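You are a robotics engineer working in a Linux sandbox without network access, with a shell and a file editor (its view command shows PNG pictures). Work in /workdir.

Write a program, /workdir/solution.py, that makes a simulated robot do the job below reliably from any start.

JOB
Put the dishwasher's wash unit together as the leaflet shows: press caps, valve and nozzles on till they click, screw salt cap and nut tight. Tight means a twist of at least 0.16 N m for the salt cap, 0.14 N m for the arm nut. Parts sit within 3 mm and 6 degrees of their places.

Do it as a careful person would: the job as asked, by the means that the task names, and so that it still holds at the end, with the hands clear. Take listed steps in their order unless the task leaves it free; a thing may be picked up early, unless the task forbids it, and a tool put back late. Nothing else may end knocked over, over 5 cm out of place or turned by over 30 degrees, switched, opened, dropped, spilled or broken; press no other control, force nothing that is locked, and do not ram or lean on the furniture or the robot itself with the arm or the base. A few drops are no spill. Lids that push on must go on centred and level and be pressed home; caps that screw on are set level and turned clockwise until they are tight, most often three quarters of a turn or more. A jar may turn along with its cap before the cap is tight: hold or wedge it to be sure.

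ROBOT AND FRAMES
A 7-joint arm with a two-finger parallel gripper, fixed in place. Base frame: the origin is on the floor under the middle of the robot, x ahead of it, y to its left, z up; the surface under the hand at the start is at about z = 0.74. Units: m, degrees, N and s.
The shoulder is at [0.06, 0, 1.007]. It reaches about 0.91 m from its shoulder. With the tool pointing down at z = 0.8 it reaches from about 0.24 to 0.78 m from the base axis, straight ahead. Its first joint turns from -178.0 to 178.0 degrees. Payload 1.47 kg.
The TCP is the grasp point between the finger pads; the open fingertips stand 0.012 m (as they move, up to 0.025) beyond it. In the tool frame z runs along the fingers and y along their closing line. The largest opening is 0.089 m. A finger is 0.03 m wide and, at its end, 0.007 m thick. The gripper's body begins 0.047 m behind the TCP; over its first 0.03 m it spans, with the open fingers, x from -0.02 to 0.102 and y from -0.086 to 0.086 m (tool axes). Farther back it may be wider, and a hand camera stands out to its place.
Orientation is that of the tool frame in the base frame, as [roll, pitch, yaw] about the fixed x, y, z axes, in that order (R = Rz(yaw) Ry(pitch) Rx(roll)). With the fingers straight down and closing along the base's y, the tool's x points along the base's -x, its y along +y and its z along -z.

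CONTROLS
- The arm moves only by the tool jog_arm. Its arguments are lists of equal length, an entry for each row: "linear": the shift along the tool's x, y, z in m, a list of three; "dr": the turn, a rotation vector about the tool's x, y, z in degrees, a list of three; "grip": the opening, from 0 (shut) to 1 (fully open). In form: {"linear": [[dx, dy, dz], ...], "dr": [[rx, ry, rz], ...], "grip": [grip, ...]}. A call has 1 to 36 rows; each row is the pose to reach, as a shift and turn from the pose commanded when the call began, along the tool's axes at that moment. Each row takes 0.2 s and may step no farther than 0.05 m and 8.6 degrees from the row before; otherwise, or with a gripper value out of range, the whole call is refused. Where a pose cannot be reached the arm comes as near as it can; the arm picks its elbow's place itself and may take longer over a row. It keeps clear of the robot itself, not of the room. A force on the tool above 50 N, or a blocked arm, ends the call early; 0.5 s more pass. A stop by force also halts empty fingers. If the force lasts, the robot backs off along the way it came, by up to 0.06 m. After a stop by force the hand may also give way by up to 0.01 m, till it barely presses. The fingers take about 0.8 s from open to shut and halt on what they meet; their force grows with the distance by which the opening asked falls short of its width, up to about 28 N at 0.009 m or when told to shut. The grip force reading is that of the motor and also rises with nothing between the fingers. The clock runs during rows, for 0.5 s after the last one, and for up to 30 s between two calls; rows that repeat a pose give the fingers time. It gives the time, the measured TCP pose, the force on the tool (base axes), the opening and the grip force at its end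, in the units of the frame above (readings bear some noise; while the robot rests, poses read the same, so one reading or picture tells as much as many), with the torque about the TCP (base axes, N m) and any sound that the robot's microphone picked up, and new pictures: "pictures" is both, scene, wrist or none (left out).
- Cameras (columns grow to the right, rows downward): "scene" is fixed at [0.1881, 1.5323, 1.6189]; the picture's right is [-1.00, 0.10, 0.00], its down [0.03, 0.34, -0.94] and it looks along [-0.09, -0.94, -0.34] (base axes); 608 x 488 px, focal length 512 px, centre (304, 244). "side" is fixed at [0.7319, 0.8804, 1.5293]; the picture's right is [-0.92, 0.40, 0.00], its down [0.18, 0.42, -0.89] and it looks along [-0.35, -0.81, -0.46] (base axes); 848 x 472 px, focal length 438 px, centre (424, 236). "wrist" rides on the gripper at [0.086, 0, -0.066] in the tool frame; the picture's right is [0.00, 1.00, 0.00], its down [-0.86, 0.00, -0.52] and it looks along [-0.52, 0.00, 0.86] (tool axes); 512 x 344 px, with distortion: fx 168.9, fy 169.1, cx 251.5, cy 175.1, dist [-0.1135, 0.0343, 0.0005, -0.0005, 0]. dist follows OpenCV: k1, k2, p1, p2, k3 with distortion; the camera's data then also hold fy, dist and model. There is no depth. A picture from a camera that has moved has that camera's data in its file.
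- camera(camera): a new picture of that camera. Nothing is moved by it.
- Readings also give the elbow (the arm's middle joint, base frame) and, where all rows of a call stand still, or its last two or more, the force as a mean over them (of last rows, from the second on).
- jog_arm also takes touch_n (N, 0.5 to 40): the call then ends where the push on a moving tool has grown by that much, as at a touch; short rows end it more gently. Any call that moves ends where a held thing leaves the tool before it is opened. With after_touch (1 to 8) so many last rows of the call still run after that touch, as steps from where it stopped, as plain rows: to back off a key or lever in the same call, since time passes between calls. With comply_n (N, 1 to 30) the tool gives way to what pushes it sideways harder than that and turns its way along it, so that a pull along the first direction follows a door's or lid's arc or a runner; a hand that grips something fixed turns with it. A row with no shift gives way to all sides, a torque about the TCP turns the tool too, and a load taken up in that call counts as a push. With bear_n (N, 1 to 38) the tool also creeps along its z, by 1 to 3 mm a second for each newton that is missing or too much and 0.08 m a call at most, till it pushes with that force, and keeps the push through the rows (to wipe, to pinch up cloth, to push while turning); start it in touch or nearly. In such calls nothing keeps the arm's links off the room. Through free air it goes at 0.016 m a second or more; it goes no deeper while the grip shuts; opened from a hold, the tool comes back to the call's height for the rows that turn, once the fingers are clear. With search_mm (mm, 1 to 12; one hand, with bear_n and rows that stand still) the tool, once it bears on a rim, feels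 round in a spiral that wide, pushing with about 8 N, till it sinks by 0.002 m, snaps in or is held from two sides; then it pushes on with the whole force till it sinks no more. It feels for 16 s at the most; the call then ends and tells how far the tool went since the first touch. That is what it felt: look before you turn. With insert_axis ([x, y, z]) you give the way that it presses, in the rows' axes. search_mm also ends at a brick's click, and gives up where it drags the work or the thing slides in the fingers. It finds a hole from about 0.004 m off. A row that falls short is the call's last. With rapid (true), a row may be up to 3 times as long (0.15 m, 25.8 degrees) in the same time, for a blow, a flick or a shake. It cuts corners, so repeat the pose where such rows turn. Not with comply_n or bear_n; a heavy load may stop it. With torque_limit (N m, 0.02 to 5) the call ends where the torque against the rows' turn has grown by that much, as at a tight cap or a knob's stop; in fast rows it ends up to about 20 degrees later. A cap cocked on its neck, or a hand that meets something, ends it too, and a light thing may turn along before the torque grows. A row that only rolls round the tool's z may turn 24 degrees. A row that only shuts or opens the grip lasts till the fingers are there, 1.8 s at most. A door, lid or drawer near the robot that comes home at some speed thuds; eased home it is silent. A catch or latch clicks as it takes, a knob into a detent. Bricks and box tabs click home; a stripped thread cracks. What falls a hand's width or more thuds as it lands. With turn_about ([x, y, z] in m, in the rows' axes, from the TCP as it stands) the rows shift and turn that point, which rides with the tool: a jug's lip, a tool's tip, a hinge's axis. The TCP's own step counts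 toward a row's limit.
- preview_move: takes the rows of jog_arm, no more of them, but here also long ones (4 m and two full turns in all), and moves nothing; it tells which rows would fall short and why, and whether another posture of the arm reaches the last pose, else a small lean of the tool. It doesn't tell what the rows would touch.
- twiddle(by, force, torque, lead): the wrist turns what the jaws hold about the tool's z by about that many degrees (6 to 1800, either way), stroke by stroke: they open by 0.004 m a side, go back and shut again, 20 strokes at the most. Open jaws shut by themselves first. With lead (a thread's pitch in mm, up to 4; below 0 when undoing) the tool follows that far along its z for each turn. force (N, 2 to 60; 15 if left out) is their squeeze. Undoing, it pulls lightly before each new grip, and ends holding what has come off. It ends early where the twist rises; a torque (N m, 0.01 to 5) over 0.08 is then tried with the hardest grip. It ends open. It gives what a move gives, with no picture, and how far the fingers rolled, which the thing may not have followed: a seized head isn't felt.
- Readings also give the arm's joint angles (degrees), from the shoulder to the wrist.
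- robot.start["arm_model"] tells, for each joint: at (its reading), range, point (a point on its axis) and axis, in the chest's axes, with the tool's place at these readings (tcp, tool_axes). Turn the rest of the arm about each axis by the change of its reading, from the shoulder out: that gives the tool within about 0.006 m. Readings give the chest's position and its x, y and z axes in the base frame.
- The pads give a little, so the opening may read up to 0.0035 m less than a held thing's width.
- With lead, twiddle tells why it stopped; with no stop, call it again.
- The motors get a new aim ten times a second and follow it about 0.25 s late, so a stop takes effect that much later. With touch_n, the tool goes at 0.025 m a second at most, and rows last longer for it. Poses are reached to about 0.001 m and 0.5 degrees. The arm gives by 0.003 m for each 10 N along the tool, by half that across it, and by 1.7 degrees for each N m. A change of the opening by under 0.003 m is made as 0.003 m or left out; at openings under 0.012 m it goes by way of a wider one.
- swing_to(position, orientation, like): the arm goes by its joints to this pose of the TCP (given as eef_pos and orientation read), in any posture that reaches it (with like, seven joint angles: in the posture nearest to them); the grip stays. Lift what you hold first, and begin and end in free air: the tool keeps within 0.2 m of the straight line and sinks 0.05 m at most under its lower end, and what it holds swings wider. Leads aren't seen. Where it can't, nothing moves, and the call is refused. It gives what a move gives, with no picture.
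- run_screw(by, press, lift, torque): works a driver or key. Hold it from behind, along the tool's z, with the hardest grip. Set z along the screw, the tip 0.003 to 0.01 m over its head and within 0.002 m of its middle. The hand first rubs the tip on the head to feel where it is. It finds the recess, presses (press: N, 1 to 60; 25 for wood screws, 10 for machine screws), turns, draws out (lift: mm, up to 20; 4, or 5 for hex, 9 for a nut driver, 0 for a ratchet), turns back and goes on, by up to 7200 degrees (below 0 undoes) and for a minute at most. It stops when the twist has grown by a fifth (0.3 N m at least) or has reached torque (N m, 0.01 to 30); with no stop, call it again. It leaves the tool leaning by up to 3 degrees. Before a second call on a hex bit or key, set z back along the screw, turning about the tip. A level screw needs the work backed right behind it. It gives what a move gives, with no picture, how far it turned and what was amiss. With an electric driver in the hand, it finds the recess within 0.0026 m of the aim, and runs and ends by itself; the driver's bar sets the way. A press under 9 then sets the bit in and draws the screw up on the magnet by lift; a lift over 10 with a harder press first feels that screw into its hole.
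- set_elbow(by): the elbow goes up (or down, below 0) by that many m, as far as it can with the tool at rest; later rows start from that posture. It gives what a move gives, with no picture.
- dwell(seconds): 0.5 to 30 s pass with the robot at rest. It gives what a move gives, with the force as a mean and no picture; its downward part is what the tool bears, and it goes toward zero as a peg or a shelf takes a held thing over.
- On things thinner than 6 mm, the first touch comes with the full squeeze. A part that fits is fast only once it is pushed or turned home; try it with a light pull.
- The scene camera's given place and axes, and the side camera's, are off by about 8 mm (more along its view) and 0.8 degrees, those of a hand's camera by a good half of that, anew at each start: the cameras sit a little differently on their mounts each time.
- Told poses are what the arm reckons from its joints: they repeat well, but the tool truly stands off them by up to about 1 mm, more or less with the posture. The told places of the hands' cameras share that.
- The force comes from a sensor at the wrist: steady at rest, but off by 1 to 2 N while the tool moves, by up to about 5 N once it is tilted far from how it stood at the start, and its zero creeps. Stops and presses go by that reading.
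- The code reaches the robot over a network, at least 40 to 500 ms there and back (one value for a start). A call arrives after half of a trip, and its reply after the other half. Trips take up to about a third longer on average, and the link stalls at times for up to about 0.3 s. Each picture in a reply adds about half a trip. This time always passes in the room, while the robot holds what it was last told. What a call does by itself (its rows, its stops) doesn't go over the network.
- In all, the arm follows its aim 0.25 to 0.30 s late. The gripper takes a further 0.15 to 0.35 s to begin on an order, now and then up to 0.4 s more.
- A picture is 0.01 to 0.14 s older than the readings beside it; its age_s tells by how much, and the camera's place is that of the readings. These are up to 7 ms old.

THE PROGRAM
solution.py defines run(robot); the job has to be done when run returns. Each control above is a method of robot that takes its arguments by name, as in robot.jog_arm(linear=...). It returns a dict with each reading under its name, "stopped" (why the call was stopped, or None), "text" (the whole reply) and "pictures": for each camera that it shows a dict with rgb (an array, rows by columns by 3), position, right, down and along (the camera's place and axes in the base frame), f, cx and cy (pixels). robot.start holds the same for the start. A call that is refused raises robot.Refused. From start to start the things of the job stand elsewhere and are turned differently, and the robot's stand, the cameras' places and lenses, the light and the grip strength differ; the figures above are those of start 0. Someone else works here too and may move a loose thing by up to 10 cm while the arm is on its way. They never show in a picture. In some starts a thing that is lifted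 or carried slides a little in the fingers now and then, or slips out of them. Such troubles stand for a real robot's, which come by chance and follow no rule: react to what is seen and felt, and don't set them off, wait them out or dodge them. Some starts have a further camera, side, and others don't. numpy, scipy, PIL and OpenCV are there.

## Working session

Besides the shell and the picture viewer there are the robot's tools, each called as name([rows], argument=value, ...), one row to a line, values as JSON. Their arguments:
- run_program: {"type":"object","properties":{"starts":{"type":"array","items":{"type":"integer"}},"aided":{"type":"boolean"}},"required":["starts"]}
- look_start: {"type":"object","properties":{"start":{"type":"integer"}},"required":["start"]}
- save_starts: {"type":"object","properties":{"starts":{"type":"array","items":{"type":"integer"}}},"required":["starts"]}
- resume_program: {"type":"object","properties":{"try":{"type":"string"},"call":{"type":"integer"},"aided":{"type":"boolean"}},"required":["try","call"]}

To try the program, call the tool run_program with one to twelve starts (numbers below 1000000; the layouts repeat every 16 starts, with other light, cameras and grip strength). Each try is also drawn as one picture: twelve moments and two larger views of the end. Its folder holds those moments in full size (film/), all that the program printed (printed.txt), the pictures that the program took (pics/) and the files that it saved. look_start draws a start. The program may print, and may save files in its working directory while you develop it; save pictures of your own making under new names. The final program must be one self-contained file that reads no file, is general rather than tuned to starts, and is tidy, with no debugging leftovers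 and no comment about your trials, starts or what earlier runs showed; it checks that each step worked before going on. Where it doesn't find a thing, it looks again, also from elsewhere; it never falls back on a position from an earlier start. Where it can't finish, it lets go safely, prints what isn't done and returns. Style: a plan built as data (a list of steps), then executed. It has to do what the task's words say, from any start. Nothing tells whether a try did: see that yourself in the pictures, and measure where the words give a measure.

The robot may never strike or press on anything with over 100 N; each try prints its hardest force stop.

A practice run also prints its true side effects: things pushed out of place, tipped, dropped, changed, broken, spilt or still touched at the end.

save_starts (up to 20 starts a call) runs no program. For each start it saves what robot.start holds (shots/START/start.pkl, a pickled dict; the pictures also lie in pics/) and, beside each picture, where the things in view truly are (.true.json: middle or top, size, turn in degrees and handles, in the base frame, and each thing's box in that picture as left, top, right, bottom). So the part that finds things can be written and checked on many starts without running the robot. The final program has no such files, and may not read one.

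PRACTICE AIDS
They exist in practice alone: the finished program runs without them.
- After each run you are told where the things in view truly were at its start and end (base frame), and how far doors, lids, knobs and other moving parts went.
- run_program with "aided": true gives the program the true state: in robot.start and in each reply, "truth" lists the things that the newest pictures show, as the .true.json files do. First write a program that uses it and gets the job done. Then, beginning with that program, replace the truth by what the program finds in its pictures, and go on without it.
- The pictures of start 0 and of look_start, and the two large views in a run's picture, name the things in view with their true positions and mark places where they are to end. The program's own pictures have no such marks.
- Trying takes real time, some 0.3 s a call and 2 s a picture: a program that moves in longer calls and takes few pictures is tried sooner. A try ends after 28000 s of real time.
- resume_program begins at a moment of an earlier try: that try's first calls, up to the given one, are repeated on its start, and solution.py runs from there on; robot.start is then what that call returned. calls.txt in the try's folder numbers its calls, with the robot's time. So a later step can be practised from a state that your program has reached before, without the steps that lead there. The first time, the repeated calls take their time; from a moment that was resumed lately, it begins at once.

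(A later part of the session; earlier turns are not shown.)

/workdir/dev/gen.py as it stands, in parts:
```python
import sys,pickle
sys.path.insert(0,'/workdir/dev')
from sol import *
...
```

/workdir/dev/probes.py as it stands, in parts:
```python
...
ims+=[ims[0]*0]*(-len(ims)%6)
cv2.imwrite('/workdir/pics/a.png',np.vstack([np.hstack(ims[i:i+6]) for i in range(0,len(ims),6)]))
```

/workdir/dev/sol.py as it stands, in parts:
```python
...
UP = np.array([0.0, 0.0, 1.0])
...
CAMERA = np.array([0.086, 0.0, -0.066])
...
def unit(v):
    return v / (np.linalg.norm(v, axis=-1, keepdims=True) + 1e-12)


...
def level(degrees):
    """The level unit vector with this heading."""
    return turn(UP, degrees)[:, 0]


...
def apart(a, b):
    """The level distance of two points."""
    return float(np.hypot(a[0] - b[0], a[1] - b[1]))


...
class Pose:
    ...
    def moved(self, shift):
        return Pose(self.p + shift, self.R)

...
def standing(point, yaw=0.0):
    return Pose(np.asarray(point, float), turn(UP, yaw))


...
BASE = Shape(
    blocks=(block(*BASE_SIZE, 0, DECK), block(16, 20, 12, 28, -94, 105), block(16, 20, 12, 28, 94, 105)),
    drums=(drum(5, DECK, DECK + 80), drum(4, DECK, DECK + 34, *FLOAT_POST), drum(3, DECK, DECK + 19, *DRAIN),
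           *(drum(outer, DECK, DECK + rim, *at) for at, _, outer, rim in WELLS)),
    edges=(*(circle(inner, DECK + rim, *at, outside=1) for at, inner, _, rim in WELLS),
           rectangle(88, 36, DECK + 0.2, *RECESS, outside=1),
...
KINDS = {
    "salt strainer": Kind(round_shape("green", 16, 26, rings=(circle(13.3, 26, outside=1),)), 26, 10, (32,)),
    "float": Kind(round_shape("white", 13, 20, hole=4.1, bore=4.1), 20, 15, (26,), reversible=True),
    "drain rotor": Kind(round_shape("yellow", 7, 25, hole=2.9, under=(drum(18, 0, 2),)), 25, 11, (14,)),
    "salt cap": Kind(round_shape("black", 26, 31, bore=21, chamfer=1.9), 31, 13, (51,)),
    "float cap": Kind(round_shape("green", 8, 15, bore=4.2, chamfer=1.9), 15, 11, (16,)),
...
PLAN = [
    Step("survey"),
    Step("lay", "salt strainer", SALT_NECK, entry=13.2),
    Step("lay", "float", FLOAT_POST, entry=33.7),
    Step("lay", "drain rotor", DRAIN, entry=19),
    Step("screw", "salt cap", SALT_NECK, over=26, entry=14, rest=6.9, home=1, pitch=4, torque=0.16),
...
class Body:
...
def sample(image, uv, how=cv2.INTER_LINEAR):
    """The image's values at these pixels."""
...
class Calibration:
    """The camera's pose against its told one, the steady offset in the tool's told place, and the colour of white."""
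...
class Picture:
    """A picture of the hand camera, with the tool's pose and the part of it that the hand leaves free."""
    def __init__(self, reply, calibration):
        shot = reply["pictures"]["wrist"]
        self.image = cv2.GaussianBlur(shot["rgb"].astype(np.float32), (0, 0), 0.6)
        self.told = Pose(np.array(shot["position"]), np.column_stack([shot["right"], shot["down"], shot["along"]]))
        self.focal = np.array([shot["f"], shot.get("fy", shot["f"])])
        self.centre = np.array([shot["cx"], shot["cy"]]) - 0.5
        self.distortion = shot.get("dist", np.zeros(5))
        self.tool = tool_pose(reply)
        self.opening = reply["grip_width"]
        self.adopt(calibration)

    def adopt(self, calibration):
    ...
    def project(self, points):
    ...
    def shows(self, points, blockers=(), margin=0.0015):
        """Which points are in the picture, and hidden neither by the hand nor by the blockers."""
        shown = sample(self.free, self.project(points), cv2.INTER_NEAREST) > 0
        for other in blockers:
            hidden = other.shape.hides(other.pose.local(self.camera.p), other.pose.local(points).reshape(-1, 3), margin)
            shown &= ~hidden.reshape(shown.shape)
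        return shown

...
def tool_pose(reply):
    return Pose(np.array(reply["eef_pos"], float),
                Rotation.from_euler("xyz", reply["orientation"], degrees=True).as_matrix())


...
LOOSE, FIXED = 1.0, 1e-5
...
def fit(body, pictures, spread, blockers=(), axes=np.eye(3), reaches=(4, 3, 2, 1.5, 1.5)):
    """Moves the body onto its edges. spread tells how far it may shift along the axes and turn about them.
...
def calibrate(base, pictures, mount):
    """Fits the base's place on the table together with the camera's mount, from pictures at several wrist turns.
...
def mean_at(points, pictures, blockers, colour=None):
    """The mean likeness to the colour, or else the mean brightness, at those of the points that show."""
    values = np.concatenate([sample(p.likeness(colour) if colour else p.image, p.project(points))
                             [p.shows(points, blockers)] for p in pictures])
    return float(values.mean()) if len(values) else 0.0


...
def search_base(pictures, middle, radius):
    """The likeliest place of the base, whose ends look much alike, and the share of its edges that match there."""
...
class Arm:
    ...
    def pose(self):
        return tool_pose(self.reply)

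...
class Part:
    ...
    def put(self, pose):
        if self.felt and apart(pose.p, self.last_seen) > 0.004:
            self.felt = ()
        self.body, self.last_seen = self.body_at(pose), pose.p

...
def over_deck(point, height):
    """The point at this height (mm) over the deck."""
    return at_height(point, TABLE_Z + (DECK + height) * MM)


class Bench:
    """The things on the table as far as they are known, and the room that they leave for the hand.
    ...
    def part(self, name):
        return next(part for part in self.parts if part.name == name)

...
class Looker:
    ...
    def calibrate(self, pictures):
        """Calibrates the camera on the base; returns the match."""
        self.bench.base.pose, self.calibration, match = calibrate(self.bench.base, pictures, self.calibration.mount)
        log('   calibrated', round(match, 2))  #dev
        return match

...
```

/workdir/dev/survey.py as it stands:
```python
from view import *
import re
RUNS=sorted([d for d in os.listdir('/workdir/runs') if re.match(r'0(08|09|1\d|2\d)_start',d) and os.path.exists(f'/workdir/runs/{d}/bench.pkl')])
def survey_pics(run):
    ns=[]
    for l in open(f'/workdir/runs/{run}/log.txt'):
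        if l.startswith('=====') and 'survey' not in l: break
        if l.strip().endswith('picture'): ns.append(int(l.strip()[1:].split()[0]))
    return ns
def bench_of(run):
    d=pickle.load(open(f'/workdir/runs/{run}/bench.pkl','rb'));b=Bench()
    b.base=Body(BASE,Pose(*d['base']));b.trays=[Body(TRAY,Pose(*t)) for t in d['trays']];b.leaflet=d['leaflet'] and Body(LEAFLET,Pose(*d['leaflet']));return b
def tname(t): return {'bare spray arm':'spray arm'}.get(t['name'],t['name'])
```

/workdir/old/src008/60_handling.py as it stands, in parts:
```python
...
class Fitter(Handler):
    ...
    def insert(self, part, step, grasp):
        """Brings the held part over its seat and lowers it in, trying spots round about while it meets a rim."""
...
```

run_program(starts=[160,161,162,163,164,165,166,167,168,169,170,171])

```text
start 160: the program ran to its end; ended at 1138 s after 594 calls; force stops 0; side effects: none; picture: runs/019_start160/film.png
truly, at the start (base frame, m): wash unit base middle [0.498, -0.148, 0.8], turned 92.0 degrees; fine filter middle [0.33, 0.218, 0.76], turned -82.0 degrees; coarse filter middle [0.341, 0.133, 0.767], turned -82.0 degrees; sump sieve middle [0.531, 0.22, 0.755], turned -82.0 degrees; drain rotor middle [0.423, 0.236, 0.756], turned -82.0 degrees; float middle [0.435, 0.078, 0.754], turned -82.0 degrees; salt strainer middle [0.662, -0.522, 0.753], turned 114.0 degrees; feed tower middle [0.511, -0.464, 0.765], turned 85.0 degrees; bearing ring middle [0.47, -0.535, 0.749], turned -90.0 degrees; bare spray arm middle [0.445, -0.385, 0.755], turned 0.0 degrees; drain cover middle [0.434, 0.156, 0.759], turned -82.0 degrees; check valve middle [0.361, 0.065, 0.757], turned -82.0 degrees; float cap middle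 [0.518, 0.097, 0.751], turned -82.0 degrees; salt cap middle [0.545, -0.54, 0.759], turned -90.0 degrees; arm nut middle [0.41, -0.54, 0.753], turned -90.0 degrees; nozzle middle [0.399, -0.476, 0.753], turned 31.0 degrees
truly, at the end (base frame, m): wash unit base middle [0.498, -0.148, 0.8], turned 92.0 degrees; fine filter middle [0.56, -0.233, 0.796], turned -152.0 degrees; coarse filter middle [0.561, -0.233, 0.806], turned -133.0 degrees; sump sieve middle [0.557, -0.074, 0.791], turned -88.0 degrees; drain rotor middle [0.459, -0.243, 0.792], turned -147.0 degrees; float middle [0.447, -0.119, 0.79], turned 9.0 degrees; salt strainer middle [0.452, -0.052, 0.793], turned 136.0 degrees; feed tower middle [0.508, -0.147, 0.801], turned 115.0 degrees; bearing ring middle [0.508, -0.148, 0.827], turned -62.0 degrees; bare spray arm middle [0.508, -0.148, 0.843], turned -88.0 degrees; drain cover middle [0.459, -0.243, 0.796], turned -136.0 degrees; check valve middle [0.449, -0.181, 0.793], turned 165.0 degrees; float cap middle [0.447, -0.119, 0.814], turned -111.0 degrees; salt cap middle [0.453, -0.053, 0.797], turned -71.0 degrees; arm nut middle [0.508, -0.147, 0.858], turned 108.0 degrees; nozzle middle [0.512, -0.256, 0.857], turned 173.0 degrees
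The wash unit is put together.

start 161: the program ran to its end; ended at 1267 s after 642 calls; force stops 0; side effects: none; picture: runs/019_start161/film.png
truly, at the start (base frame, m): wash unit base middle [0.366, 0.468, 0.8], turned -128.0 degrees; fine filter middle [-0.018, 0.661, 0.76], turned -39.0 degrees; coarse filter middle [0.048, 0.607, 0.767], turned -39.0 degrees; sump sieve middle [0.128, 0.8, 0.755], turned -39.0 degrees; drain rotor middle [0.038, 0.737, 0.756], turned -39.0 degrees; float middle [0.155, 0.63, 0.754], turned -39.0 degrees; salt strainer middle [0.749, 0.317, 0.753], turned 162.0 degrees; feed tower middle [0.556, 0.413, 0.761], turned 27.0 degrees; bearing ring middle [0.64, 0.166, 0.749], turned -45.0 degrees; bare spray arm middle [0.516, 0.255, 0.755], turned 45.0 degrees; drain cover middle [0.1, 0.687, 0.759], turned -39.0 degrees; check valve middle [0.109, 0.57, 0.757], turned -39.0 degrees; float cap middle [0.202, 0.701, 0.751], turned -39.0 degrees; salt cap middle [0.685, 0.24, 0.759], turned 66.0 degrees; arm nut middle [0.601, 0.12, 0.753], turned -45.0 degrees; nozzle middle [0.585, 0.17, 0.753], turned -152.0 degrees
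truly, at the end (base frame, m): wash unit base middle [0.366, 0.468, 0.8], turned -128.0 degrees; fine filter middle [0.373, 0.574, 0.796], turned -74.0 degrees; coarse filter middle [0.373, 0.574, 0.806], turned -69.0 degrees; sump sieve middle [0.273, 0.451, 0.791], turned -128.0 degrees; drain rotor middle [0.457, 0.517, 0.792], turned -79.0 degrees; float middle [0.387, 0.414, 0.79], turned -129.0 degrees; salt strainer middle [0.34, 0.367, 0.793], turned -170.0 degrees; feed tower middle [0.358, 0.475, 0.801], turned 45.0 degrees; bare spray arm middle [0.358, 0.475, 0.843], turned 52.0 degrees; drain cover middle [0.457, 0.516, 0.796], turned -73.0 degrees; check valve middle [0.425, 0.463, 0.793], turned -91.0 degrees; float cap middle [0.387, 0.414, 0.814], turned 174.0 degrees; salt cap middle [0.339, 0.367, 0.797], turned 75.0 degrees; arm nut middle [0.358, 0.475, 0.858], turned 162.0 degrees; nozzle middle [0.386, 0.51, 0.857], turned 106.0 degrees; nozzle middle [0.311, 0.416, 0.857], turned -122.0 degrees
truly, parts that move: brown carton left bottom flap turns from 90 (shut) to 0 (open) degrees: 0 at the start, 0 to 0 on the way, 0 at the end; brown carton front bottom flap turns from 90 (shut) to 0 (open) degrees: -0 at the start, -0 to -0 on the way, -0 at the end
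The wash unit is put together.

start 162: the program ran to its end; ended at 1129 s after 583 calls; force stops 0; side effects: none; picture: runs/019_start162/film.png
truly, at the start (base frame, m): wash unit base middle [0.446, 0.346, 0.8], turned -121.0 degrees; fine filter middle [0.123, 0.557, 0.76], turned -32.0 degrees; coarse filter middle [0.195, 0.512, 0.767], turned -32.0 degrees; sump sieve middle [0.251, 0.713, 0.755], turned -32.0 degrees; drain rotor middle [0.17, 0.64, 0.756], turned -32.0 degrees; float middle [0.298, 0.547, 0.754], turned -32.0 degrees; salt strainer middle [0.738, 0.229, 0.757], turned -86.0 degrees; feed tower middle [0.693, 0.191, 0.765], turned -45.0 degrees; bearing ring middle [0.728, 0.144, 0.749], turned -131.0 degrees; bare spray arm middle [0.622, 0.219, 0.755], turned 45.0 degrees; drain cover middle [0.237, 0.597, 0.759], turned -32.0 degrees; check valve middle [0.259, 0.482, 0.757], turned -32.0 degrees; float cap middle [0.336, 0.623, 0.751], turned -32.0 degrees; salt cap middle [0.803, 0.18, 0.759], turned -45.0 degrees; arm nut middle [0.707, 0.085, 0.753], turned -45.0 degrees; nozzle middle [0.658, 0.142, 0.753], turned -45.0 degrees
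truly, at the end (base frame, m): wash unit base middle [0.445, 0.346, 0.8], turned -122.0 degrees; fine filter middle [0.44, 0.452, 0.796], turned -66.0 degrees; coarse filter middle [0.441, 0.452, 0.806], turned -58.0 degrees; sump sieve middle [0.355, 0.317, 0.791], turned 58.0 degrees; drain rotor middle [0.531, 0.405, 0.792], turned -72.0 degrees; float middle [0.472, 0.295, 0.79], turned -109.0 degrees; salt strainer middle [0.43, 0.243, 0.793], turned 47.0 degrees; feed tower middle [0.437, 0.352, 0.801], turned -19.0 degrees; bearing ring middle [0.437, 0.352, 0.827], turned -99.0 degrees; bare spray arm middle [0.437, 0.352, 0.843], turned 58.0 degrees; drain cover middle [0.53, 0.404, 0.796], turned -65.0 degrees; check valve middle [0.505, 0.347, 0.793], turned -63.0 degrees; float cap middle [0.472, 0.295, 0.814], turned -64.0 degrees; salt cap middle [0.431, 0.242, 0.797], turned -44.0 degrees; arm nut middle [0.437, 0.351, 0.858], turned 149.0 degrees; nozzle middle [0.493, 0.444, 0.857], turned -163.0 degrees
The wash unit is put together.

start 163: the program ran to its end; ended at 1294 s after 641 calls; force stops 0; side effects: none; picture: runs/019_start163/film.png
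truly, at the start (base frame, m): wash unit base middle [0.395, 0.393, 0.8], turned 116.0 degrees; fine filter middle [0.078, 0.622, 0.76], turned -45.0 degrees; coarse filter middle [0.138, 0.562, 0.767], turned -45.0 degrees; sump sieve middle [0.237, 0.746, 0.755], turned -45.0 degrees; drain rotor middle [0.141, 0.693, 0.756], turned -45.0 degrees; float middle [0.246, 0.574, 0.754], turned -45.0 degrees; salt strainer middle [0.786, 0.352, 0.753], turned 111.0 degrees; feed tower middle [0.658, 0.226, 0.765], turned -45.0 degrees; bearing ring middle [0.711, 0.166, 0.749], turned -45.0 degrees; bare spray arm middle [0.587, 0.255, 0.755], turned 45.0 degrees; drain cover middle [0.198, 0.636, 0.759], turned -45.0 degrees; check valve middle [0.194, 0.52, 0.757], turned -45.0 degrees; float cap middle [0.3, 0.64, 0.751], turned -45.0 degrees; salt cap middle [0.767, 0.216, 0.759], turned -45.0 degrees; arm nut middle [0.672, 0.12, 0.753], turned -45.0 degrees; nozzle middle [0.626, 0.191, 0.753], turned 123.0 degrees
truly, at the end (base frame, m): wash unit base middle [0.395, 0.393, 0.8], turned 116.0 degrees; fine filter middle [0.488, 0.341, 0.796], turned -94.0 degrees; coarse filter middle [0.488, 0.341, 0.806], turned -89.0 degrees; sump sieve middle [0.419, 0.484, 0.791], turned -64.0 degrees; drain rotor middle [0.399, 0.29, 0.792], turned -102.0 degrees; float middle [0.337, 0.397, 0.79], turned 13.0 degrees; salt strainer middle [0.316, 0.46, 0.793], turned -170.0 degrees; feed tower middle [0.404, 0.397, 0.801], turned -22.0 degrees; bare spray arm middle [0.404, 0.397, 0.843], turned 116.0 degrees; drain cover middle [0.4, 0.29, 0.796], turned -112.0 degrees; check valve middle [0.365, 0.342, 0.793], turned 167.0 degrees; float cap middle [0.337, 0.398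, 0.814], turned -59.0 degrees; salt cap middle [0.315, 0.46, 0.797], turned -23.0 degrees; arm nut middle [0.404, 0.397, 0.858], turned 151.0 degrees; nozzle middle [0.452, 0.3, 0.857], turned -144.0 degrees; nozzle middle [0.424, 0.358, 0.857], turned 57.0 degrees
The wash unit is put together.

start 164: the program ran to its end; ended at 1197 s after 635 calls; force stops 0; side effects: none; picture: runs/019_start164/film.png
truly, at the start (base frame, m): wash unit base middle [0.43, 0.289, 0.8], turned -123.0 degrees; fine filter middle [0.094, 0.478, 0.76], turned -28.0 degrees; coarse filter middle [0.17, 0.438, 0.767], turned -28.0 degrees; sump sieve middle [0.21, 0.643, 0.755], turned -28.0 degrees; drain rotor middle [0.134, 0.564, 0.756], turned -28.0 degrees; float middle [0.269, 0.481, 0.754], turned -28.0 degrees; salt strainer middle [0.782, 0.215, 0.753], turned 61.0 degrees; feed tower middle [0.724, 0.119, 0.765], turned 41.0 degrees; bearing ring middle [0.612, -0.029, 0.749], turned -144.0 degrees; bare spray arm middle [0.587, 0.113, 0.755], turned 45.0 degrees; drain cover middle [0.205, 0.527, 0.759], turned -28.0 degrees; check valve middle [0.236, 0.414, 0.757], turned -28.0 degrees; float cap middle [0.302, 0.56, 0.751], turned -28.0 degrees; salt cap middle [0.767, 0.074, 0.759], turned -45.0 degrees; arm nut middle [0.672, -0.021, 0.753], turned -45.0 degrees; nozzle middle [0.578, 0.01, 0.753], turned 56.0 degrees
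truly, at the end (base frame, m): wash unit base middle [0.429, 0.289, 0.8], turned -123.0 degrees; fine filter middle [0.427, 0.395, 0.796], turned -67.0 degrees; coarse filter middle [0.427, 0.396, 0.806], turned -57.0 degrees; sump sieve middle [0.339, 0.263, 0.791], turned 57.0 degrees; drain rotor middle [0.516, 0.345, 0.792], turned -73.0 degrees; float middle [0.454, 0.237, 0.79], turned -94.0 degrees; salt strainer middle [0.412, 0.186, 0.793], turned 72.0 degrees; feed tower middle [0.421, 0.295, 0.801], turned 70.0 degrees; bare spray arm middle [0.421, 0.295, 0.843], turned 56.0 degrees; drain cover middle [0.516, 0.345, 0.796], turned -64.0 degrees; check valve middle [0.488, 0.288, 0.793], turned -61.0 degrees; float cap middle [0.454, 0.237, 0.814], turned -64.0 degrees; salt cap middle [0.411, 0.186, 0.797], turned -43.0 degrees; arm nut middle [0.421, 0.295, 0.858], turned 148.0 degrees; nozzle middle [0.481, 0.385, 0.857], turned -60.0 degrees; nozzle middle [0.446, 0.332, 0.857], turned -164.0 degrees
The wash unit is put together.

start 165: the program ran to its end; ended at 1375 s after 654 calls; force stops 0; side effects: none; picture: runs/019_start165/film.png
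truly, at the start (base frame, m): wash unit base middle [0.419, 0.288, 0.8], turned 139.0 degrees; fine filter middle [0.081, 0.487, 0.76], turned -41.0 degrees; coarse filter middle [0.145, 0.431, 0.767], turned -41.0 degrees; sump sieve middle [0.231, 0.621, 0.755], turned -41.0 degrees; drain rotor middle [0.14, 0.562, 0.756], turned -41.0 degrees; float middle [0.252, 0.45, 0.754], turned -41.0 degrees; salt strainer middle [0.789, 0.22, 0.753], turned -31.0 degrees; feed tower middle [0.648, 0.259, 0.761], turned 27.0 degrees; bearing ring middle [0.54, 0.154, 0.745], turned 41.0 degrees; bare spray arm middle [0.587, 0.113, 0.755], turned 45.0 degrees; drain cover middle [0.2, 0.509, 0.759], turned -41.0 degrees; check valve middle [0.205, 0.392, 0.757], turned -41.0 degrees; float cap middle [0.302, 0.52, 0.751], turned -41.0 degrees; salt cap middle [0.712, 0.12, 0.759], turned -155.0 degrees; arm nut middle [0.655, -0.017, 0.753], turned 160.0 degrees; nozzle middle [0.641, 0.035, 0.753], turned -23.0 degrees
truly, at the end (base frame, m): wash unit base middle [0.419, 0.287, 0.8], turned 139.0 degrees; fine filter middle [0.524, 0.275, 0.796], turned -95.0 degrees; coarse filter middle [0.525, 0.276, 0.806], turned -89.0 degrees; sump sieve middle [0.405, 0.382, 0.791], turned -41.0 degrees; drain rotor middle [0.463, 0.195, 0.792], turned -97.0 degrees; float middle [0.364, 0.269, 0.79], turned 39.0 degrees; salt strainer middle [0.32, 0.318, 0.793], turned 3.0 degrees; feed tower middle [0.426, 0.295, 0.801], turned 44.0 degrees; bearing ring middle [0.426, 0.295, 0.827], turned 128.0 degrees; bare spray arm middle [0.426, 0.296, 0.843], turned -41.0 degrees; drain cover middle [0.463, 0.194, 0.796], turned -95.0 degrees; check valve middle [0.411, 0.229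, 0.793], turned -152.0 degrees; float cap middle [0.364, 0.269, 0.814], turned -64.0 degrees; salt cap middle [0.319, 0.318, 0.797], turned -154.0 degrees; arm nut middle [0.426, 0.295, 0.858], turned 0.0 degrees; nozzle middle [0.507, 0.225, 0.857], turned 129.0 degrees
The wash unit is put together.

start 166: the program ran to its end; ended at 1280 s after 565 calls; force stops 0; side effects: none; picture: runs/019_start166/film.png
truly, at the start (base frame, m): wash unit base middle [0.433, 0.425, 0.8], turned -159.0 degrees; fine filter middle [0.088, 0.617, 0.76], turned -38.0 degrees; coarse filter middle [0.156, 0.566, 0.767], turned -38.0 degrees; sump sieve middle [0.23, 0.761, 0.755], turned -38.0 degrees; drain rotor middle [0.142, 0.696, 0.756], turned -38.0 degrees; float middle [0.261, 0.591, 0.754], turned -38.0 degrees; salt strainer middle [0.714, 0.283, 0.757], turned -112.0 degrees; feed tower middle [0.658, 0.226, 0.765], turned -45.0 degrees; bearing ring middle [0.711, 0.166, 0.749], turned -45.0 degrees; bare spray arm middle [0.587, 0.255, 0.755], turned 45.0 degrees; drain cover middle [0.206, 0.647, 0.759], turned -38.0 degrees; check valve middle [0.217, 0.531, 0.757], turned -38.0 degrees; float cap middle [0.307, 0.664, 0.751], turned -38.0 degrees; salt cap middle [0.817, 0.332, 0.755], turned -101.0 degrees; arm nut middle [0.672, 0.12, 0.753], turned -45.0 degrees; nozzle middle [0.613, 0.206, 0.753], turned 60.0 degrees
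truly, at the end (base frame, m): wash unit base middle [0.433, 0.425, 0.8], turned -159.0 degrees; fine filter middle [0.493, 0.512, 0.796], turned -70.0 degrees; coarse filter middle [0.493, 0.513, 0.806], turned -68.0 degrees; sump sieve middle [0.344, 0.457, 0.791], turned 21.0 degrees; drain rotor middle [0.535, 0.42, 0.792], turned -80.0 degrees; float middle [0.423, 0.368, 0.79], turned -153.0 degrees; salt strainer middle [0.358, 0.352, 0.793], turned -86.0 degrees; feed tower middle [0.429, 0.434, 0.801], turned -16.0 degrees; bearing ring middle [0.43, 0.434, 0.827], turned -8.0 degrees; bare spray arm middle [0.43, 0.434, 0.843], turned 22.0 degrees; drain cover middle [0.536, 0.42, 0.796], turned -74.0 degrees; check valve middle [0.481, 0.39, 0.793], turned -91.0 degrees; float cap middle [0.423, 0.367, 0.814], turned -61.0 degrees; salt cap middle [0.358, 0.351, 0.797], turned -109.0 degrees; arm nut middle [0.429, 0.434, 0.858], turned 156.0 degrees; nozzle middle [0.389, 0.418, 0.857], turned -55.0 degrees
The wash unit is put together.

start 167: the program ran to its end; ended at 1283 s after 596 calls; force stops 0; side effects: none; picture: runs/019_start167/film.png
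truly, at the start (base frame, m): wash unit base middle [0.481, 0.409, 0.8], turned -108.0 degrees; fine filter middle [0.117, 0.578, 0.76], turned -41.0 degrees; coarse filter middle [0.181, 0.522, 0.767], turned -41.0 degrees; sump sieve middle [0.267, 0.712, 0.755], turned -41.0 degrees; drain rotor middle [0.175, 0.653, 0.756], turned -41.0 degrees; float middle [0.288, 0.542, 0.754], turned -41.0 degrees; salt strainer middle [0.852, 0.295, 0.753], turned 78.0 degrees; feed tower middle [0.754, 0.243, 0.765], turned 136.0 degrees; bearing ring middle [0.717, 0.142, 0.749], turned -44.0 degrees; bare spray arm middle [0.622, 0.219, 0.755], turned 45.0 degrees; drain cover middle [0.236, 0.6, 0.759], turned -41.0 degrees; check valve middle [0.24, 0.484, 0.757], turned -41.0 degrees; float cap middle [0.338, 0.611, 0.751], turned -41.0 degrees; salt cap middle [0.803, 0.18, 0.759], turned -45.0 degrees; arm nut middle [0.707, 0.085, 0.753], turned -45.0 degrees; nozzle middle [0.658, 0.142, 0.753], turned -45.0 degrees
truly, at the end (base frame, m): wash unit base middle [0.481, 0.409, 0.8], turned -108.0 degrees; fine filter middle [0.451, 0.511, 0.796], turned -66.0 degrees; coarse filter middle [0.45, 0.512, 0.806], turned -65.0 degrees; sump sieve middle [0.399, 0.359, 0.791], turned 72.0 degrees; drain rotor middle [0.549, 0.486, 0.792], turned -76.0 degrees; float middle [0.518, 0.366, 0.79], turned -100.0 degrees; salt strainer middle [0.491, 0.306, 0.793], turned 92.0 degrees; feed tower middle [0.471, 0.413, 0.801], turned 162.0 degrees; bearing ring middle [0.471, 0.413, 0.827], turned -12.0 degrees; bare spray arm middle [0.471, 0.413, 0.843], turned 72.0 degrees; drain cover middle [0.55, 0.486, 0.796], turned -70.0 degrees; check valve middle [0.538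, 0.424, 0.793], turned -68.0 degrees; float cap middle [0.519, 0.365, 0.814], turned -68.0 degrees; salt cap middle [0.491, 0.305, 0.797], turned -20.0 degrees; arm nut middle [0.471, 0.412, 0.858], turned 150.0 degrees; nozzle middle [0.485, 0.455, 0.857], turned -146.0 degrees
The wash unit is put together.

start 168: the program ran to its end; ended at 1152 s after 587 calls; force stops 0; side effects: none; picture: runs/019_start168/film.png
truly, at the start (base frame, m): wash unit base middle [0.398, 0.301, 0.8], turned 44.0 degrees; fine filter middle [0.129, 0.502, 0.76], turned -41.0 degrees; coarse filter middle [0.194, 0.447, 0.767], turned -41.0 degrees; sump sieve middle [0.278, 0.638, 0.755], turned -41.0 degrees; drain rotor middle [0.187, 0.577, 0.756], turned -41.0 degrees; float middle [0.301, 0.467, 0.754], turned -41.0 degrees; salt strainer middle [0.753, 0.166, 0.757], turned -45.0 degrees; feed tower middle [0.82, 0.206, 0.761], turned -115.0 degrees; bearing ring middle [0.705, 0.089, 0.749], turned 0.0 degrees; bare spray arm middle [0.622, 0.149, 0.755], turned 45.0 degrees; drain cover middle [0.248, 0.525, 0.759], turned -41.0 degrees; check valve middle [0.254, 0.409, 0.757], turned -41.0 degrees; float cap middle [0.35, 0.537, 0.751], turned -41.0 degrees; salt cap middle [0.803, 0.11, 0.759], turned -45.0 degrees; arm nut middle [0.707, 0.014, 0.753], turned -45.0 degrees; nozzle middle [0.644, 0.069, 0.753], turned 8.0 degrees
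truly, at the end (base frame, m): wash unit base middle [0.398, 0.301, 0.8], turned 44.0 degrees; fine filter middle [0.376, 0.197, 0.796], turned -136.0 degrees; coarse filter middle [0.375, 0.197, 0.806], turned -81.0 degrees; sump sieve middle [0.492, 0.306, 0.791], turned -136.0 degrees; drain rotor middle [0.301, 0.267, 0.792], turned -70.0 degrees; float middle [0.386, 0.358, 0.79], turned -56.0 degrees; salt strainer middle [0.438, 0.398, 0.793], turned -12.0 degrees; feed tower middle [0.405, 0.294, 0.801], turned -89.0 degrees; bare spray arm middle [0.405, 0.294, 0.843], turned 44.0 degrees; drain cover middle [0.301, 0.267, 0.796], turned -18.0 degrees; check valve middle [0.341, 0.315, 0.793], turned 3.0 degrees; float cap middle [0.385, 0.358, 0.814], turned -55.0 degrees; salt cap middle [0.439, 0.398, 0.797], turned -25.0 degrees; arm nut middle [0.405, 0.294, 0.858], turned 147.0 degrees; nozzle middle [0.327, 0.218, 0.857], turned 44.0 degrees; nozzle middle [0.46, 0.346, 0.857], turned 64.0 degrees
The wash unit is put together.

start 169: the program ran to its end; ended at 1445 s after 599 calls; force stops 0; side effects: none; picture: runs/019_start169/film.png
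truly, at the start (base frame, m): wash unit base middle [0.467, 0.497, 0.8], turned 47.0 degrees; fine filter middle [0.025, 0.662, 0.76], turned -36.0 degrees; coarse filter middle [0.095, 0.612, 0.767], turned -36.0 degrees; sump sieve middle [0.162, 0.81, 0.755], turned -36.0 degrees; drain rotor middle [0.077, 0.742, 0.756], turned -36.0 degrees; float middle [0.199, 0.642, 0.754], turned -36.0 degrees; salt strainer middle [0.697, 0.303, 0.757], turned 20.0 degrees; feed tower middle [0.58, 0.405, 0.761], turned 56.0 degrees; bearing ring middle [0.675, 0.202, 0.749], turned -45.0 degrees; bare spray arm middle [0.551, 0.29, 0.755], turned 45.0 degrees; drain cover middle [0.142, 0.695, 0.759], turned -36.0 degrees; check valve middle [0.157, 0.58, 0.757], turned -36.0 degrees; float cap middle [0.242, 0.716, 0.751], turned -36.0 degrees; salt cap middle [0.629, 0.262, 0.759], turned -102.0 degrees; arm nut middle [0.636, 0.156, 0.753], turned -45.0 degrees; nozzle middle [0.565, 0.18, 0.753], turned 41.0 degrees
truly, at the end (base frame, m): wash unit base middle [0.467, 0.497, 0.8], turned 47.0 degrees; fine filter middle [0.45, 0.392, 0.796], turned -128.0 degrees; coarse filter middle [0.451, 0.392, 0.806], turned -77.0 degrees; sump sieve middle [0.561, 0.508, 0.791], turned -133.0 degrees; drain rotor middle [0.372, 0.457, 0.792], turned -68.0 degrees; float middle [0.451, 0.554, 0.79], turned -58.0 degrees; salt strainer middle [0.502, 0.596, 0.793], turned 48.0 degrees; feed tower middle [0.474, 0.49, 0.801], turned 59.0 degrees; bare spray arm middle [0.474, 0.49, 0.843], turned 47.0 degrees; drain cover middle [0.372, 0.457, 0.796], turned -33.0 degrees; check valve middle [0.408, 0.508, 0.793], turned 0.0 degrees; float cap middle [0.451, 0.553, 0.814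], turned -56.0 degrees; salt cap middle [0.502, 0.596, 0.797], turned 146.0 degrees; arm nut middle [0.474, 0.49, 0.858], turned 177.0 degrees; nozzle middle [0.4, 0.411, 0.857], turned 69.0 degrees; nozzle middle [0.444, 0.458, 0.857], turned 76.0 degrees
The wash unit is put together.

start 170: the program ran to its end; ended at 1158 s after 558 calls; force stops 0; side effects: none; picture: runs/019_start170/film.png
truly, at the start (base frame, m): wash unit base middle [0.455, 0.397, 0.8], turned 30.0 degrees; fine filter middle [0.07, 0.542, 0.76], turned -36.0 degrees; coarse filter middle [0.138, 0.492, 0.767], turned -36.0 degrees; sump sieve middle [0.208, 0.688, 0.755], turned -36.0 degrees; drain rotor middle [0.122, 0.622, 0.756], turned -36.0 degrees; float middle [0.243, 0.52, 0.754], turned -36.0 degrees; salt strainer middle [0.681, 0.206, 0.757], turned -126.0 degrees; feed tower middle [0.658, 0.156, 0.765], turned -45.0 degrees; bearing ring middle [0.711, 0.096, 0.749], turned -45.0 degrees; bare spray arm middle [0.587, 0.184, 0.755], turned 45.0 degrees; drain cover middle [0.186, 0.574, 0.759], turned -36.0 degrees; check valve middle [0.201, 0.458, 0.757], turned -36.0 degrees; float cap middle [0.287, 0.593, 0.751], turned -36.0 degrees; salt cap middle [0.75, 0.146, 0.759], turned 62.0 degrees; arm nut middle [0.672, 0.05, 0.753], turned -45.0 degrees; nozzle middle [0.612, 0.139, 0.753], turned -176.0 degrees
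truly, at the end (base frame, m): wash unit base middle [0.455, 0.397, 0.8], turned 30.0 degrees; fine filter middle [0.409, 0.301, 0.796], turned -144.0 degrees; coarse filter middle [0.408, 0.301, 0.806], turned -77.0 degrees; sump sieve middle [0.548, 0.38, 0.791], turned -150.0 degrees; drain rotor middle [0.353, 0.386, 0.792], turned -53.0 degrees; float middle [0.456, 0.455, 0.79], turned -58.0 degrees; salt strainer middle [0.517, 0.481, 0.793], turned -98.0 degrees; feed tower middle [0.459, 0.388, 0.801], turned -15.0 degrees; bearing ring middle [0.459, 0.388, 0.827], turned -9.0 degrees; bare spray arm middle [0.459, 0.388, 0.843], turned 30.0 degrees; drain cover middle [0.352, 0.386, 0.796], turned -46.0 degrees; check valve middle [0.402, 0.424, 0.793], turned -13.0 degrees; float cap middle [0.456, 0.455, 0.814], turned -56.0 degrees; salt cap middle [0.517, 0.481, 0.797], turned 75.0 degrees; arm nut middle [0.46, 0.388, 0.858], turned 152.0 degrees; nozzle middle [0.366, 0.333, 0.857], turned -159.0 degrees
The wash unit is put together.

start 171: the program ran to its end; ended at 1300 s after 606 calls; force stops 0; side effects: none; picture: runs/019_start171/film.png
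truly, at the start (base frame, m): wash unit base middle [0.422, 0.444, 0.8], turned 38.0 degrees; fine filter middle [0.102, 0.611, 0.76], turned -47.0 degrees; coarse filter middle [0.161, 0.549, 0.767], turned -47.0 degrees; sump sieve middle [0.266, 0.729, 0.755], turned -47.0 degrees; drain rotor middle [0.168, 0.679, 0.756], turned -47.0 degrees; float middle [0.269, 0.557, 0.754], turned -47.0 degrees; salt strainer middle [0.78, 0.347, 0.753], turned -132.0 degrees; feed tower middle [0.677, 0.26, 0.765], turned -141.0 degrees; bearing ring middle [0.711, 0.166, 0.749], turned -45.0 degrees; bare spray arm middle [0.587, 0.255, 0.755], turned 45.0 degrees; drain cover middle [0.223, 0.621, 0.759], turned -47.0 degrees; check valve middle [0.216, 0.504, 0.757], turned -47.0 degrees; float cap middle [0.326, 0.621, 0.751], turned -47.0 degrees; salt cap middle [0.767, 0.216, 0.759], turned -45.0 degrees; arm nut middle [0.672, 0.12, 0.753], turned -45.0 degrees; nozzle middle [0.598, 0.12, 0.753], turned 112.0 degrees
truly, at the end (base frame, m): wash unit base middle [0.422, 0.444, 0.8], turned 38.0 degrees; fine filter middle [0.389, 0.343, 0.796], turned -147.0 degrees; coarse filter middle [0.389, 0.344, 0.806], turned -81.0 degrees; sump sieve middle [0.516, 0.44, 0.791], turned -142.0 degrees; drain rotor middle [0.321, 0.419, 0.792], turned -56.0 degrees; float middle [0.414, 0.502, 0.79], turned -62.0 degrees; salt strainer middle [0.472, 0.536, 0.793], turned -121.0 degrees; feed tower middle [0.428, 0.436, 0.801], turned -114.0 degrees; bearing ring middle [0.427, 0.436, 0.827], turned -10.0 degrees; bare spray arm middle [0.427, 0.436, 0.843], turned 38.0 degrees; drain cover middle [0.322, 0.419, 0.796], turned -34.0 degrees; check valve middle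 [0.366, 0.464, 0.793], turned -18.0 degrees; float cap middle [0.415, 0.502, 0.814], turned -59.0 degrees; salt cap middle [0.471, 0.536, 0.797], turned -14.0 degrees; arm nut middle [0.428, 0.436, 0.858], turned 151.0 degrees; nozzle middle [0.343, 0.369, 0.857], turned 141.0 degrees
The wash unit is put together.
```

```bash
cd /workdir; ls runs/019_start160 runs/019_start160/film; ls runs/019_start160/pics | wc -l;  ls runs/019_start160/pics | tail -4; sed -n '100,112p' runs/019_start160/calls.txt | cut -c1-260; grep -c -i "snap" runs/019_start160/calls.txt; cat dev/ends.py
```

```text
runs/019_start160:
calls.txt
film
film.png
pics
printed.txt
solution.py

runs/019_start160/film:
00_0s.png
01_30s.png
02_129s.png
03_163s.png
04_207s.png
05_260s.png
06_370s.png
07_463s.png
08_576s.png
09_716s.png
10_981s.png
11_1138s.png
294
638_wrist.json
638_wrist.png
640_wrist.json
640_wrist.png
100 235.1 s camera
101 237.1 s jog_arm
102 238.8 s jog_arm
103 238.9 s camera
104 246.5 s jog_arm
105 250.9 s jog_arm
106 252.1 s jog_arm
107 253.7 s jog_arm
108 255.7 s jog_arm
109 255.7 s camera
110 257.6 s jog_arm
111 259.8 s jog_arm
112 259.9 s camera
0
from survey import *
import glob
ims=[]
for d in sorted(glob.glob(f'/workdir/runs/{sys.argv[1]}_start*'),key=lambda d:int(d.split('start')[1])):
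    run=os.path.basename(d);L=open(d+'/log.txt').read()
    if '===== inspect' not in L: continue
    ns=[int(x) for x in re.findall(r'#(\d+) picture',L.split('===== inspect')[1])][:4]
    b=bench_of(run).base.pose;c=b([0,0,.11])
    P=min((pic(run,n) for n in ns),key=lambda P:-P.shows(b(np.array([[x,0,.12] for x in np.linspace(-.12,.12,9)]))).mean()-.01*np.hypot(*(P.camera.p-c)[:2]))
    g=np.stack(np.meshgrid(np.linspace(-.16,.16,330),np.linspace(.115,-.115,237)),-1);g=np.concatenate([g,g[...,:1]*0+.095],-1)
    im=sample(P.raw[...,::-1].copy(),P.project(b(g)).astype(np.float32),cv2.INTER_CUBIC)
    ims.append(cv2.putText(np.ascontiguousarray(im),run[9:],(3,14),0,.5,(0,255,255),1))
sheet(ims,4)
```

```bash
cd /workdir && cat runs/019_start160/pics/640_wrist.json | tr -d ' \n' | cut -c1-600; echo; ls runs/019_start160/pics | grep png | head -24 | tr '\n' ' '; tail -12 runs/019_start160/calls.txt; cat dev/view.py | head -30
```

```text
{"position":[0.4658,-0.0488,0.9902],"right":[-0.114,-0.9935,-0.0027],"down":[-0.9739,0.1112,0.1976],"along":[-0.1959,0.0251,-0.9802],"f":168.9,"cx":251.5,"cy":175.1,"fy":169.1,"dist":[-0.1135,0.0343,0.0005,-0.0005,0],"model":"radial","age_s":0.089}

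000_scene.png 000_side.png 000_wrist.png 005_wrist.png 007_wrist.png 010_wrist.png 012_wrist.png 014_wrist.png 017_wrist.png 020_wrist.png 022_wrist.png 025_wrist.png 027_wrist.png 030_wrist.png 032_wrist.png 034_wrist.png 037_wrist.png 040_wrist.png 042_wrist.png 044_wrist.png 047_wrist.png 050_wrist.png 053_wrist.png 057_wrist.png 583 1124.5 s jog_arm
584 1124.5 s camera
585 1126.8 s jog_arm
586 1126.9 s camera
587 1128.9 s jog_arm
588 1129.0 s camera
589 1131.0 s jog_arm
590 1131.1 s camera
591 1133.1 s jog_arm
592 1133.2 s camera
593 1136.6 s jog_arm
594 1137.9 s swing_to
from data import *
import os
def pic(run,n):
    d=f'/workdir/runs/{run}/';p,R,w,*o=pickle.load(open(d+'cal.pkl','rb'))
    r=pickle.load(open(d+f'p{n:04d}.pkl','rb'));P=Picture(r,Calibration(Pose(p,R),o[0] if o else (0,0,0),w));P.reply=r;P.raw=r['pictures']['wrist']['rgb'];return P
def crop(P,at=None,half=48,k=5,bodies=(),label=''):
    u,v=P.project(P.tool([0,0,.025]) if at is None else at).round().astype(int)
    u=np.clip(u,half,512-half);v=np.clip(v,half,344-half)
    im=cv2.resize(P.raw[v-half:v+half,u-half:u+half,::-1],None,fx=k,fy=k,interpolation=cv2.INTER_CUBIC)
    for b in bodies:
        for a,c in P.outline(b)[1]: cv2.circle(im,(int(round((a-u+half+.5)*k-.5)),int(round((c-v+half+.5)*k-.5))),1,(255,0,255),-1)
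    cv2.putText(im,str(label),(3,14),0,.5,(0,255,255),1);return im
def sheet(ims,cols,name='a'):
    ims=list(ims);ims+=[ims[0]*0]*(-len(ims)%cols)
    cv2.imwrite(f'/workdir/pics/{name}.png',np.vstack([np.hstack(ims[i:i+cols]) for i in range(0,len(ims),cols)]))
if __name__=='__main__':
    run=sys.argv[1];ns=[int(x) for x in sys.argv[3:]]
    if sys.argv[2]=='full': sheet([cv2.putText(pic(run,n).raw[:300,:,::-1].copy(),str(n),(3,14),0,.5,(0,255,255),1) for n in ns],min(3,len(ns)))
    else: sheet([crop(pic(run,n),half=int(sys.argv[2]),k=max(2,160//int(sys.argv[2])),label=n) for n in ns],min(4,len(ns)))
```

```bash
cd /workdir && cat > dev/fin.py <<'EOF'
import sys,glob,json,os
sys.path.insert(0,'/workdir/dev')
from sol import *
from PIL import Image
np.set_printoptions(precision=1,suppress=True,linewidth=200)
AX=np.column_stack([[0,1,0],unit(np.array([-.857,0,-.515])),unit(np.array([-.515,0,.857]))])
def load(f,w=.0888):
    j=json.load(open(f[:-3]+'json'));j['rgb']=np.array(Image.open(f).convert('RGB'))
    R=np.column_stack([j['right'],j['down'],j['along']])@AX.T
    P=Picture({'pictures':{'wrist':j},'eef_pos':np.array(j['position'])-R@CAMERA,'orientation':Rotation.from_matrix(R).as_euler('xyz',degrees=True),'grip_width':w},Calibration());P.raw=j['rgb'];return P
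ims=[]
for d in sorted(glob.glob(f'/workdir/runs/{sys.argv[1]}_start*'),key=lambda d:int(d.split('start')[1])):
    fs=sorted(glob.glob(d+'/pics/*_wrist.png'),key=lambda f:int(os.path.basename(f).split('_')[0]))[1:]
    first=[load(f) for f in fs[:18]];k=next(i for i,p in enumerate(first) if p.tool.lean>178)
    cal=first[k-5:k+4];mid=np.mean([p.tool.p for p in cal[5:]],0)
    base=search_base(cal[:5],mid,.3)[0];pose,C,m=calibrate(base,cal[:5],Pose(np.zeros(3)));pose,C,m=calibrate(Body(BASE,pose),cal,C.mount)
    last=[p for p in (load(f,.025) for f in fs[-12:]) if p.tool.lean<165 and p.camera.p[2]>.975][-4:]
    for p in last:p.adopt(C)
    b=fit(Body(BASE,pose),last,(.005,.005,FIXED,FIXED,FIXED,.03))[0].pose
    B=Bench();B.base=Body(BASE,b);B.part('spray arm').put(standing(over_deck(b.p,52),b.yaw));out=[]
    for s in PLAN[15:21]:
        seat=B.seat(s);sh=KINDS[s.part].shape
        bd,mt,n=max((fit(Body(sh,seat.moved(dz*UP)),last,(.003,.003,.004,FIXED,FIXED,FIXED),reaches=(3,2,1.5,1.5)) for dz in (0,.005)),key=lambda e:e[1])
        out.append('%+.1f/%.1f'%((bd.pose.p[2]-seat.p[2])*1e3,apart(bd.pose.p,seat.p)*1e3)+('' if mean_at(bd.pose(sh.face),last,(),sh.colour)>.5 else '!colour'))
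    print(d[-3:],'cal %.2f'%m,'nozzle dz/dxy mm',*out)
    c=b([0,0,.11]);P=min(last,key=lambda P:-P.shows(b(np.array([[x,0,.12] for x in np.linspace(-.12,.12,9)]))).mean()-.01*apart(P.camera.p,c))
    g=np.stack(np.meshgrid(np.linspace(-.16,.16,330),np.linspace(.115,-.115,237)),-1);g=np.concatenate([g,g[...,:1]*0+.095],-1)
    ims.append(cv2.putText(np.ascontiguousarray(sample(P.raw[...,::-1].copy(),P.project(b(g)).astype(np.float32),cv2.INTER_CUBIC)),d[-3:],(3,14),0,.5,(0,255,255),1))
ims+=[ims[0]*0]*(-len(ims)%4)
cv2.imwrite('/workdir/pics/a.png',np.vstack([np.hstack(ims[i:i+4]) for i in range(0,len(ims),4)]))
EOF
python3 dev/fin.py 019
```

```text
160 cal 0.97 nozzle dz/dxy mm +2.1/0.5 +1.9/1.6 +2.2/0.6 +2.0/1.6 +1.7/0.7 +2.2/1.1
161 cal 0.98 nozzle dz/dxy mm +1.8/0.7 +2.1/1.4 +2.1/0.6 +1.6/1.6 +2.2/0.4 +1.3/1.7
162 cal 0.98 nozzle dz/dxy mm +2.7/0.4 +2.4/1.3 +2.6/0.4 +2.8/0.9 +2.5/0.9 +1.9/1.4
163 cal 0.98 nozzle dz/dxy mm +2.4/0.9 +2.4/1.4 +2.3/0.9 +2.2/1.3 +2.4/0.8 +2.1/1.2
164 cal 0.99 nozzle dz/dxy mm +2.2/0.6 +3.1/1.4 +2.5/0.8 +2.4/1.8 +2.3/1.3 +4.9/1.7
165 cal 0.99 nozzle dz/dxy mm +2.4/1.3 +1.9/1.0 +2.5/1.2 +2.1/0.9 +2.4/1.3 +1.9/1.2
166 cal 0.94 nozzle dz/dxy mm +2.7/0.8 +2.1/1.3 +2.4/1.2 +3.6/1.3 +2.5/1.3 +2.8/1.5
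167 cal 0.96 nozzle dz/dxy mm +2.2/0.3 +2.8/1.6 +2.4/0.6 +2.7/1.5 +2.8/1.0 +2.7/1.4
168 cal 0.99 nozzle dz/dxy mm +2.7/0.3 +2.4/1.7 +2.6/0.5 +2.2/1.9 +2.5/0.7 +2.2/1.8
169 cal 0.97 nozzle dz/dxy mm +2.4/0.9 +2.5/1.2 +2.5/0.8 +2.5/1.3 +2.4/0.8 +2.4/1.3
170 cal 0.98 nozzle dz/dxy mm +3.4/0.3 +2.4/1.5 +3.0/0.5 +2.3/1.7 +2.8/0.5 +2.4/1.5
171 cal 0.99 nozzle dz/dxy mm +2.3/0.4 +2.2/1.7 +2.1/0.7 +2.2/1.8 +2.0/0.9 +2.3/1.6
```

View /workdir/pics/a.png

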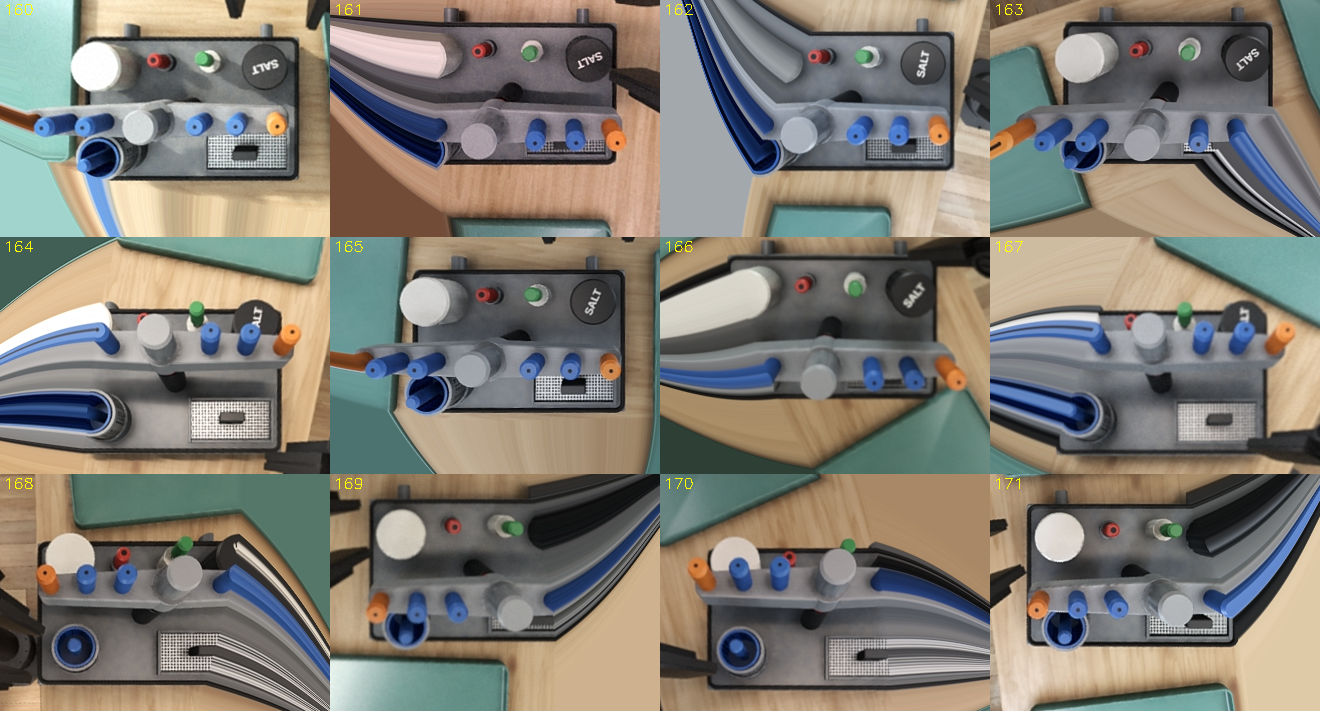

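```bash
cd /workdir && grep -A60 '===== press the orange nozzle (109' runs/018_start80/log.txt | grep -E 'X |top met|press |snap' | cut -c1-170 | tail -8; tail -32 runs/019_start164/calls.txt | awk '{printf "%s:%s:%s ",$1,$2,substr($4,1,3)}'; cat > dev/t64.py <<'EOF'
import sys;sys.argv=['x','none']
src=open('/workdir/dev/fin.py').read().split('ims=[]')[0];exec(src)
d='/workdir/runs/019_start164'
fs=sorted(glob.glob(d+'/pics/*_wrist.png'),key=lambda f:int(os.path.basename(f).split('_')[0]))[-7:]
at=np.array([.421,.295,.857])+.095*level(-124);ims=[]
for f in fs:
    P=load(f,.025);u,v=P.project(at).round().astype(int)
    if 0<u<512 and 0<v<344:
        u=np.clip(u,45,467);v=np.clip(v,45,299)
        ims.append(cv2.putText(cv2.resize(P.raw[v-45:v+45,u-45:u+45,::-1],None,fx=3,fy=3,interpolation=cv2.INTER_CUBIC),os.path.basename(f)[:3],(3,14),0,.5,(0,255,255),1))
cv2.imwrite('/workdir/pics/a.png',np.hstack(ims[-5:]))
EOF
python3 dev/t64.py
```

```text
   X push(1.5) e [1.52 1.25] d 5.9 F [ 3.16 -0.63] 6.7
   X push(1.8) e [1.68 1.23] d 6.6 F [ 3.16 -0.2 ] 9.3
   X push(2.0) e [1.79 1.17] d 7.4 F [3.18 0.1 ] 12.3
   X push(2.7) e [1.9  1.15] d 8.6 F [1.85 0.12] 15.4
   X push(3.8) e [1.87 2.1 ] d 10.0 F [ 1.28 -0.57] 17.0
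   X push(3.8) e [1.88 2.69] d 10.5 F [ 1.28 -0.72] 19.5
   X push(4.3) e [2.02 2.42] d 11.6 F [0.29 0.3 ] 22.7
   press aim [-0.02 -1.5  -0.19]
604:1152.1:jog 605:1153.5:jog 606:1154.9:jog 607:1156.9:jog 608:1158.5:jog 609:1159.9:jog 610:1161.1:jog 611:1162.3:jog 612:1163.5:jog 613:1163.5:cam 614:1165.0:jog 615:1166.0:jog 616:1168.5:jog 617:1170.1:jog 618:1171.7:jog 619:1173.5:jog 620:1175.3:jog 621:1177.3:jog 622:1178.9:jog 623:1178.9:cam 624:1182.7:jog 625:1182.7:cam 626:1185.9:jog 627:1185.9:cam 628:1188.0:jog 629:1188.1:cam 630:1190.2:jog 631:1190.2:cam 632:1192.4:jog 633:1192.5:cam 634:1195.9:jog 635:1197.2:swi 
```

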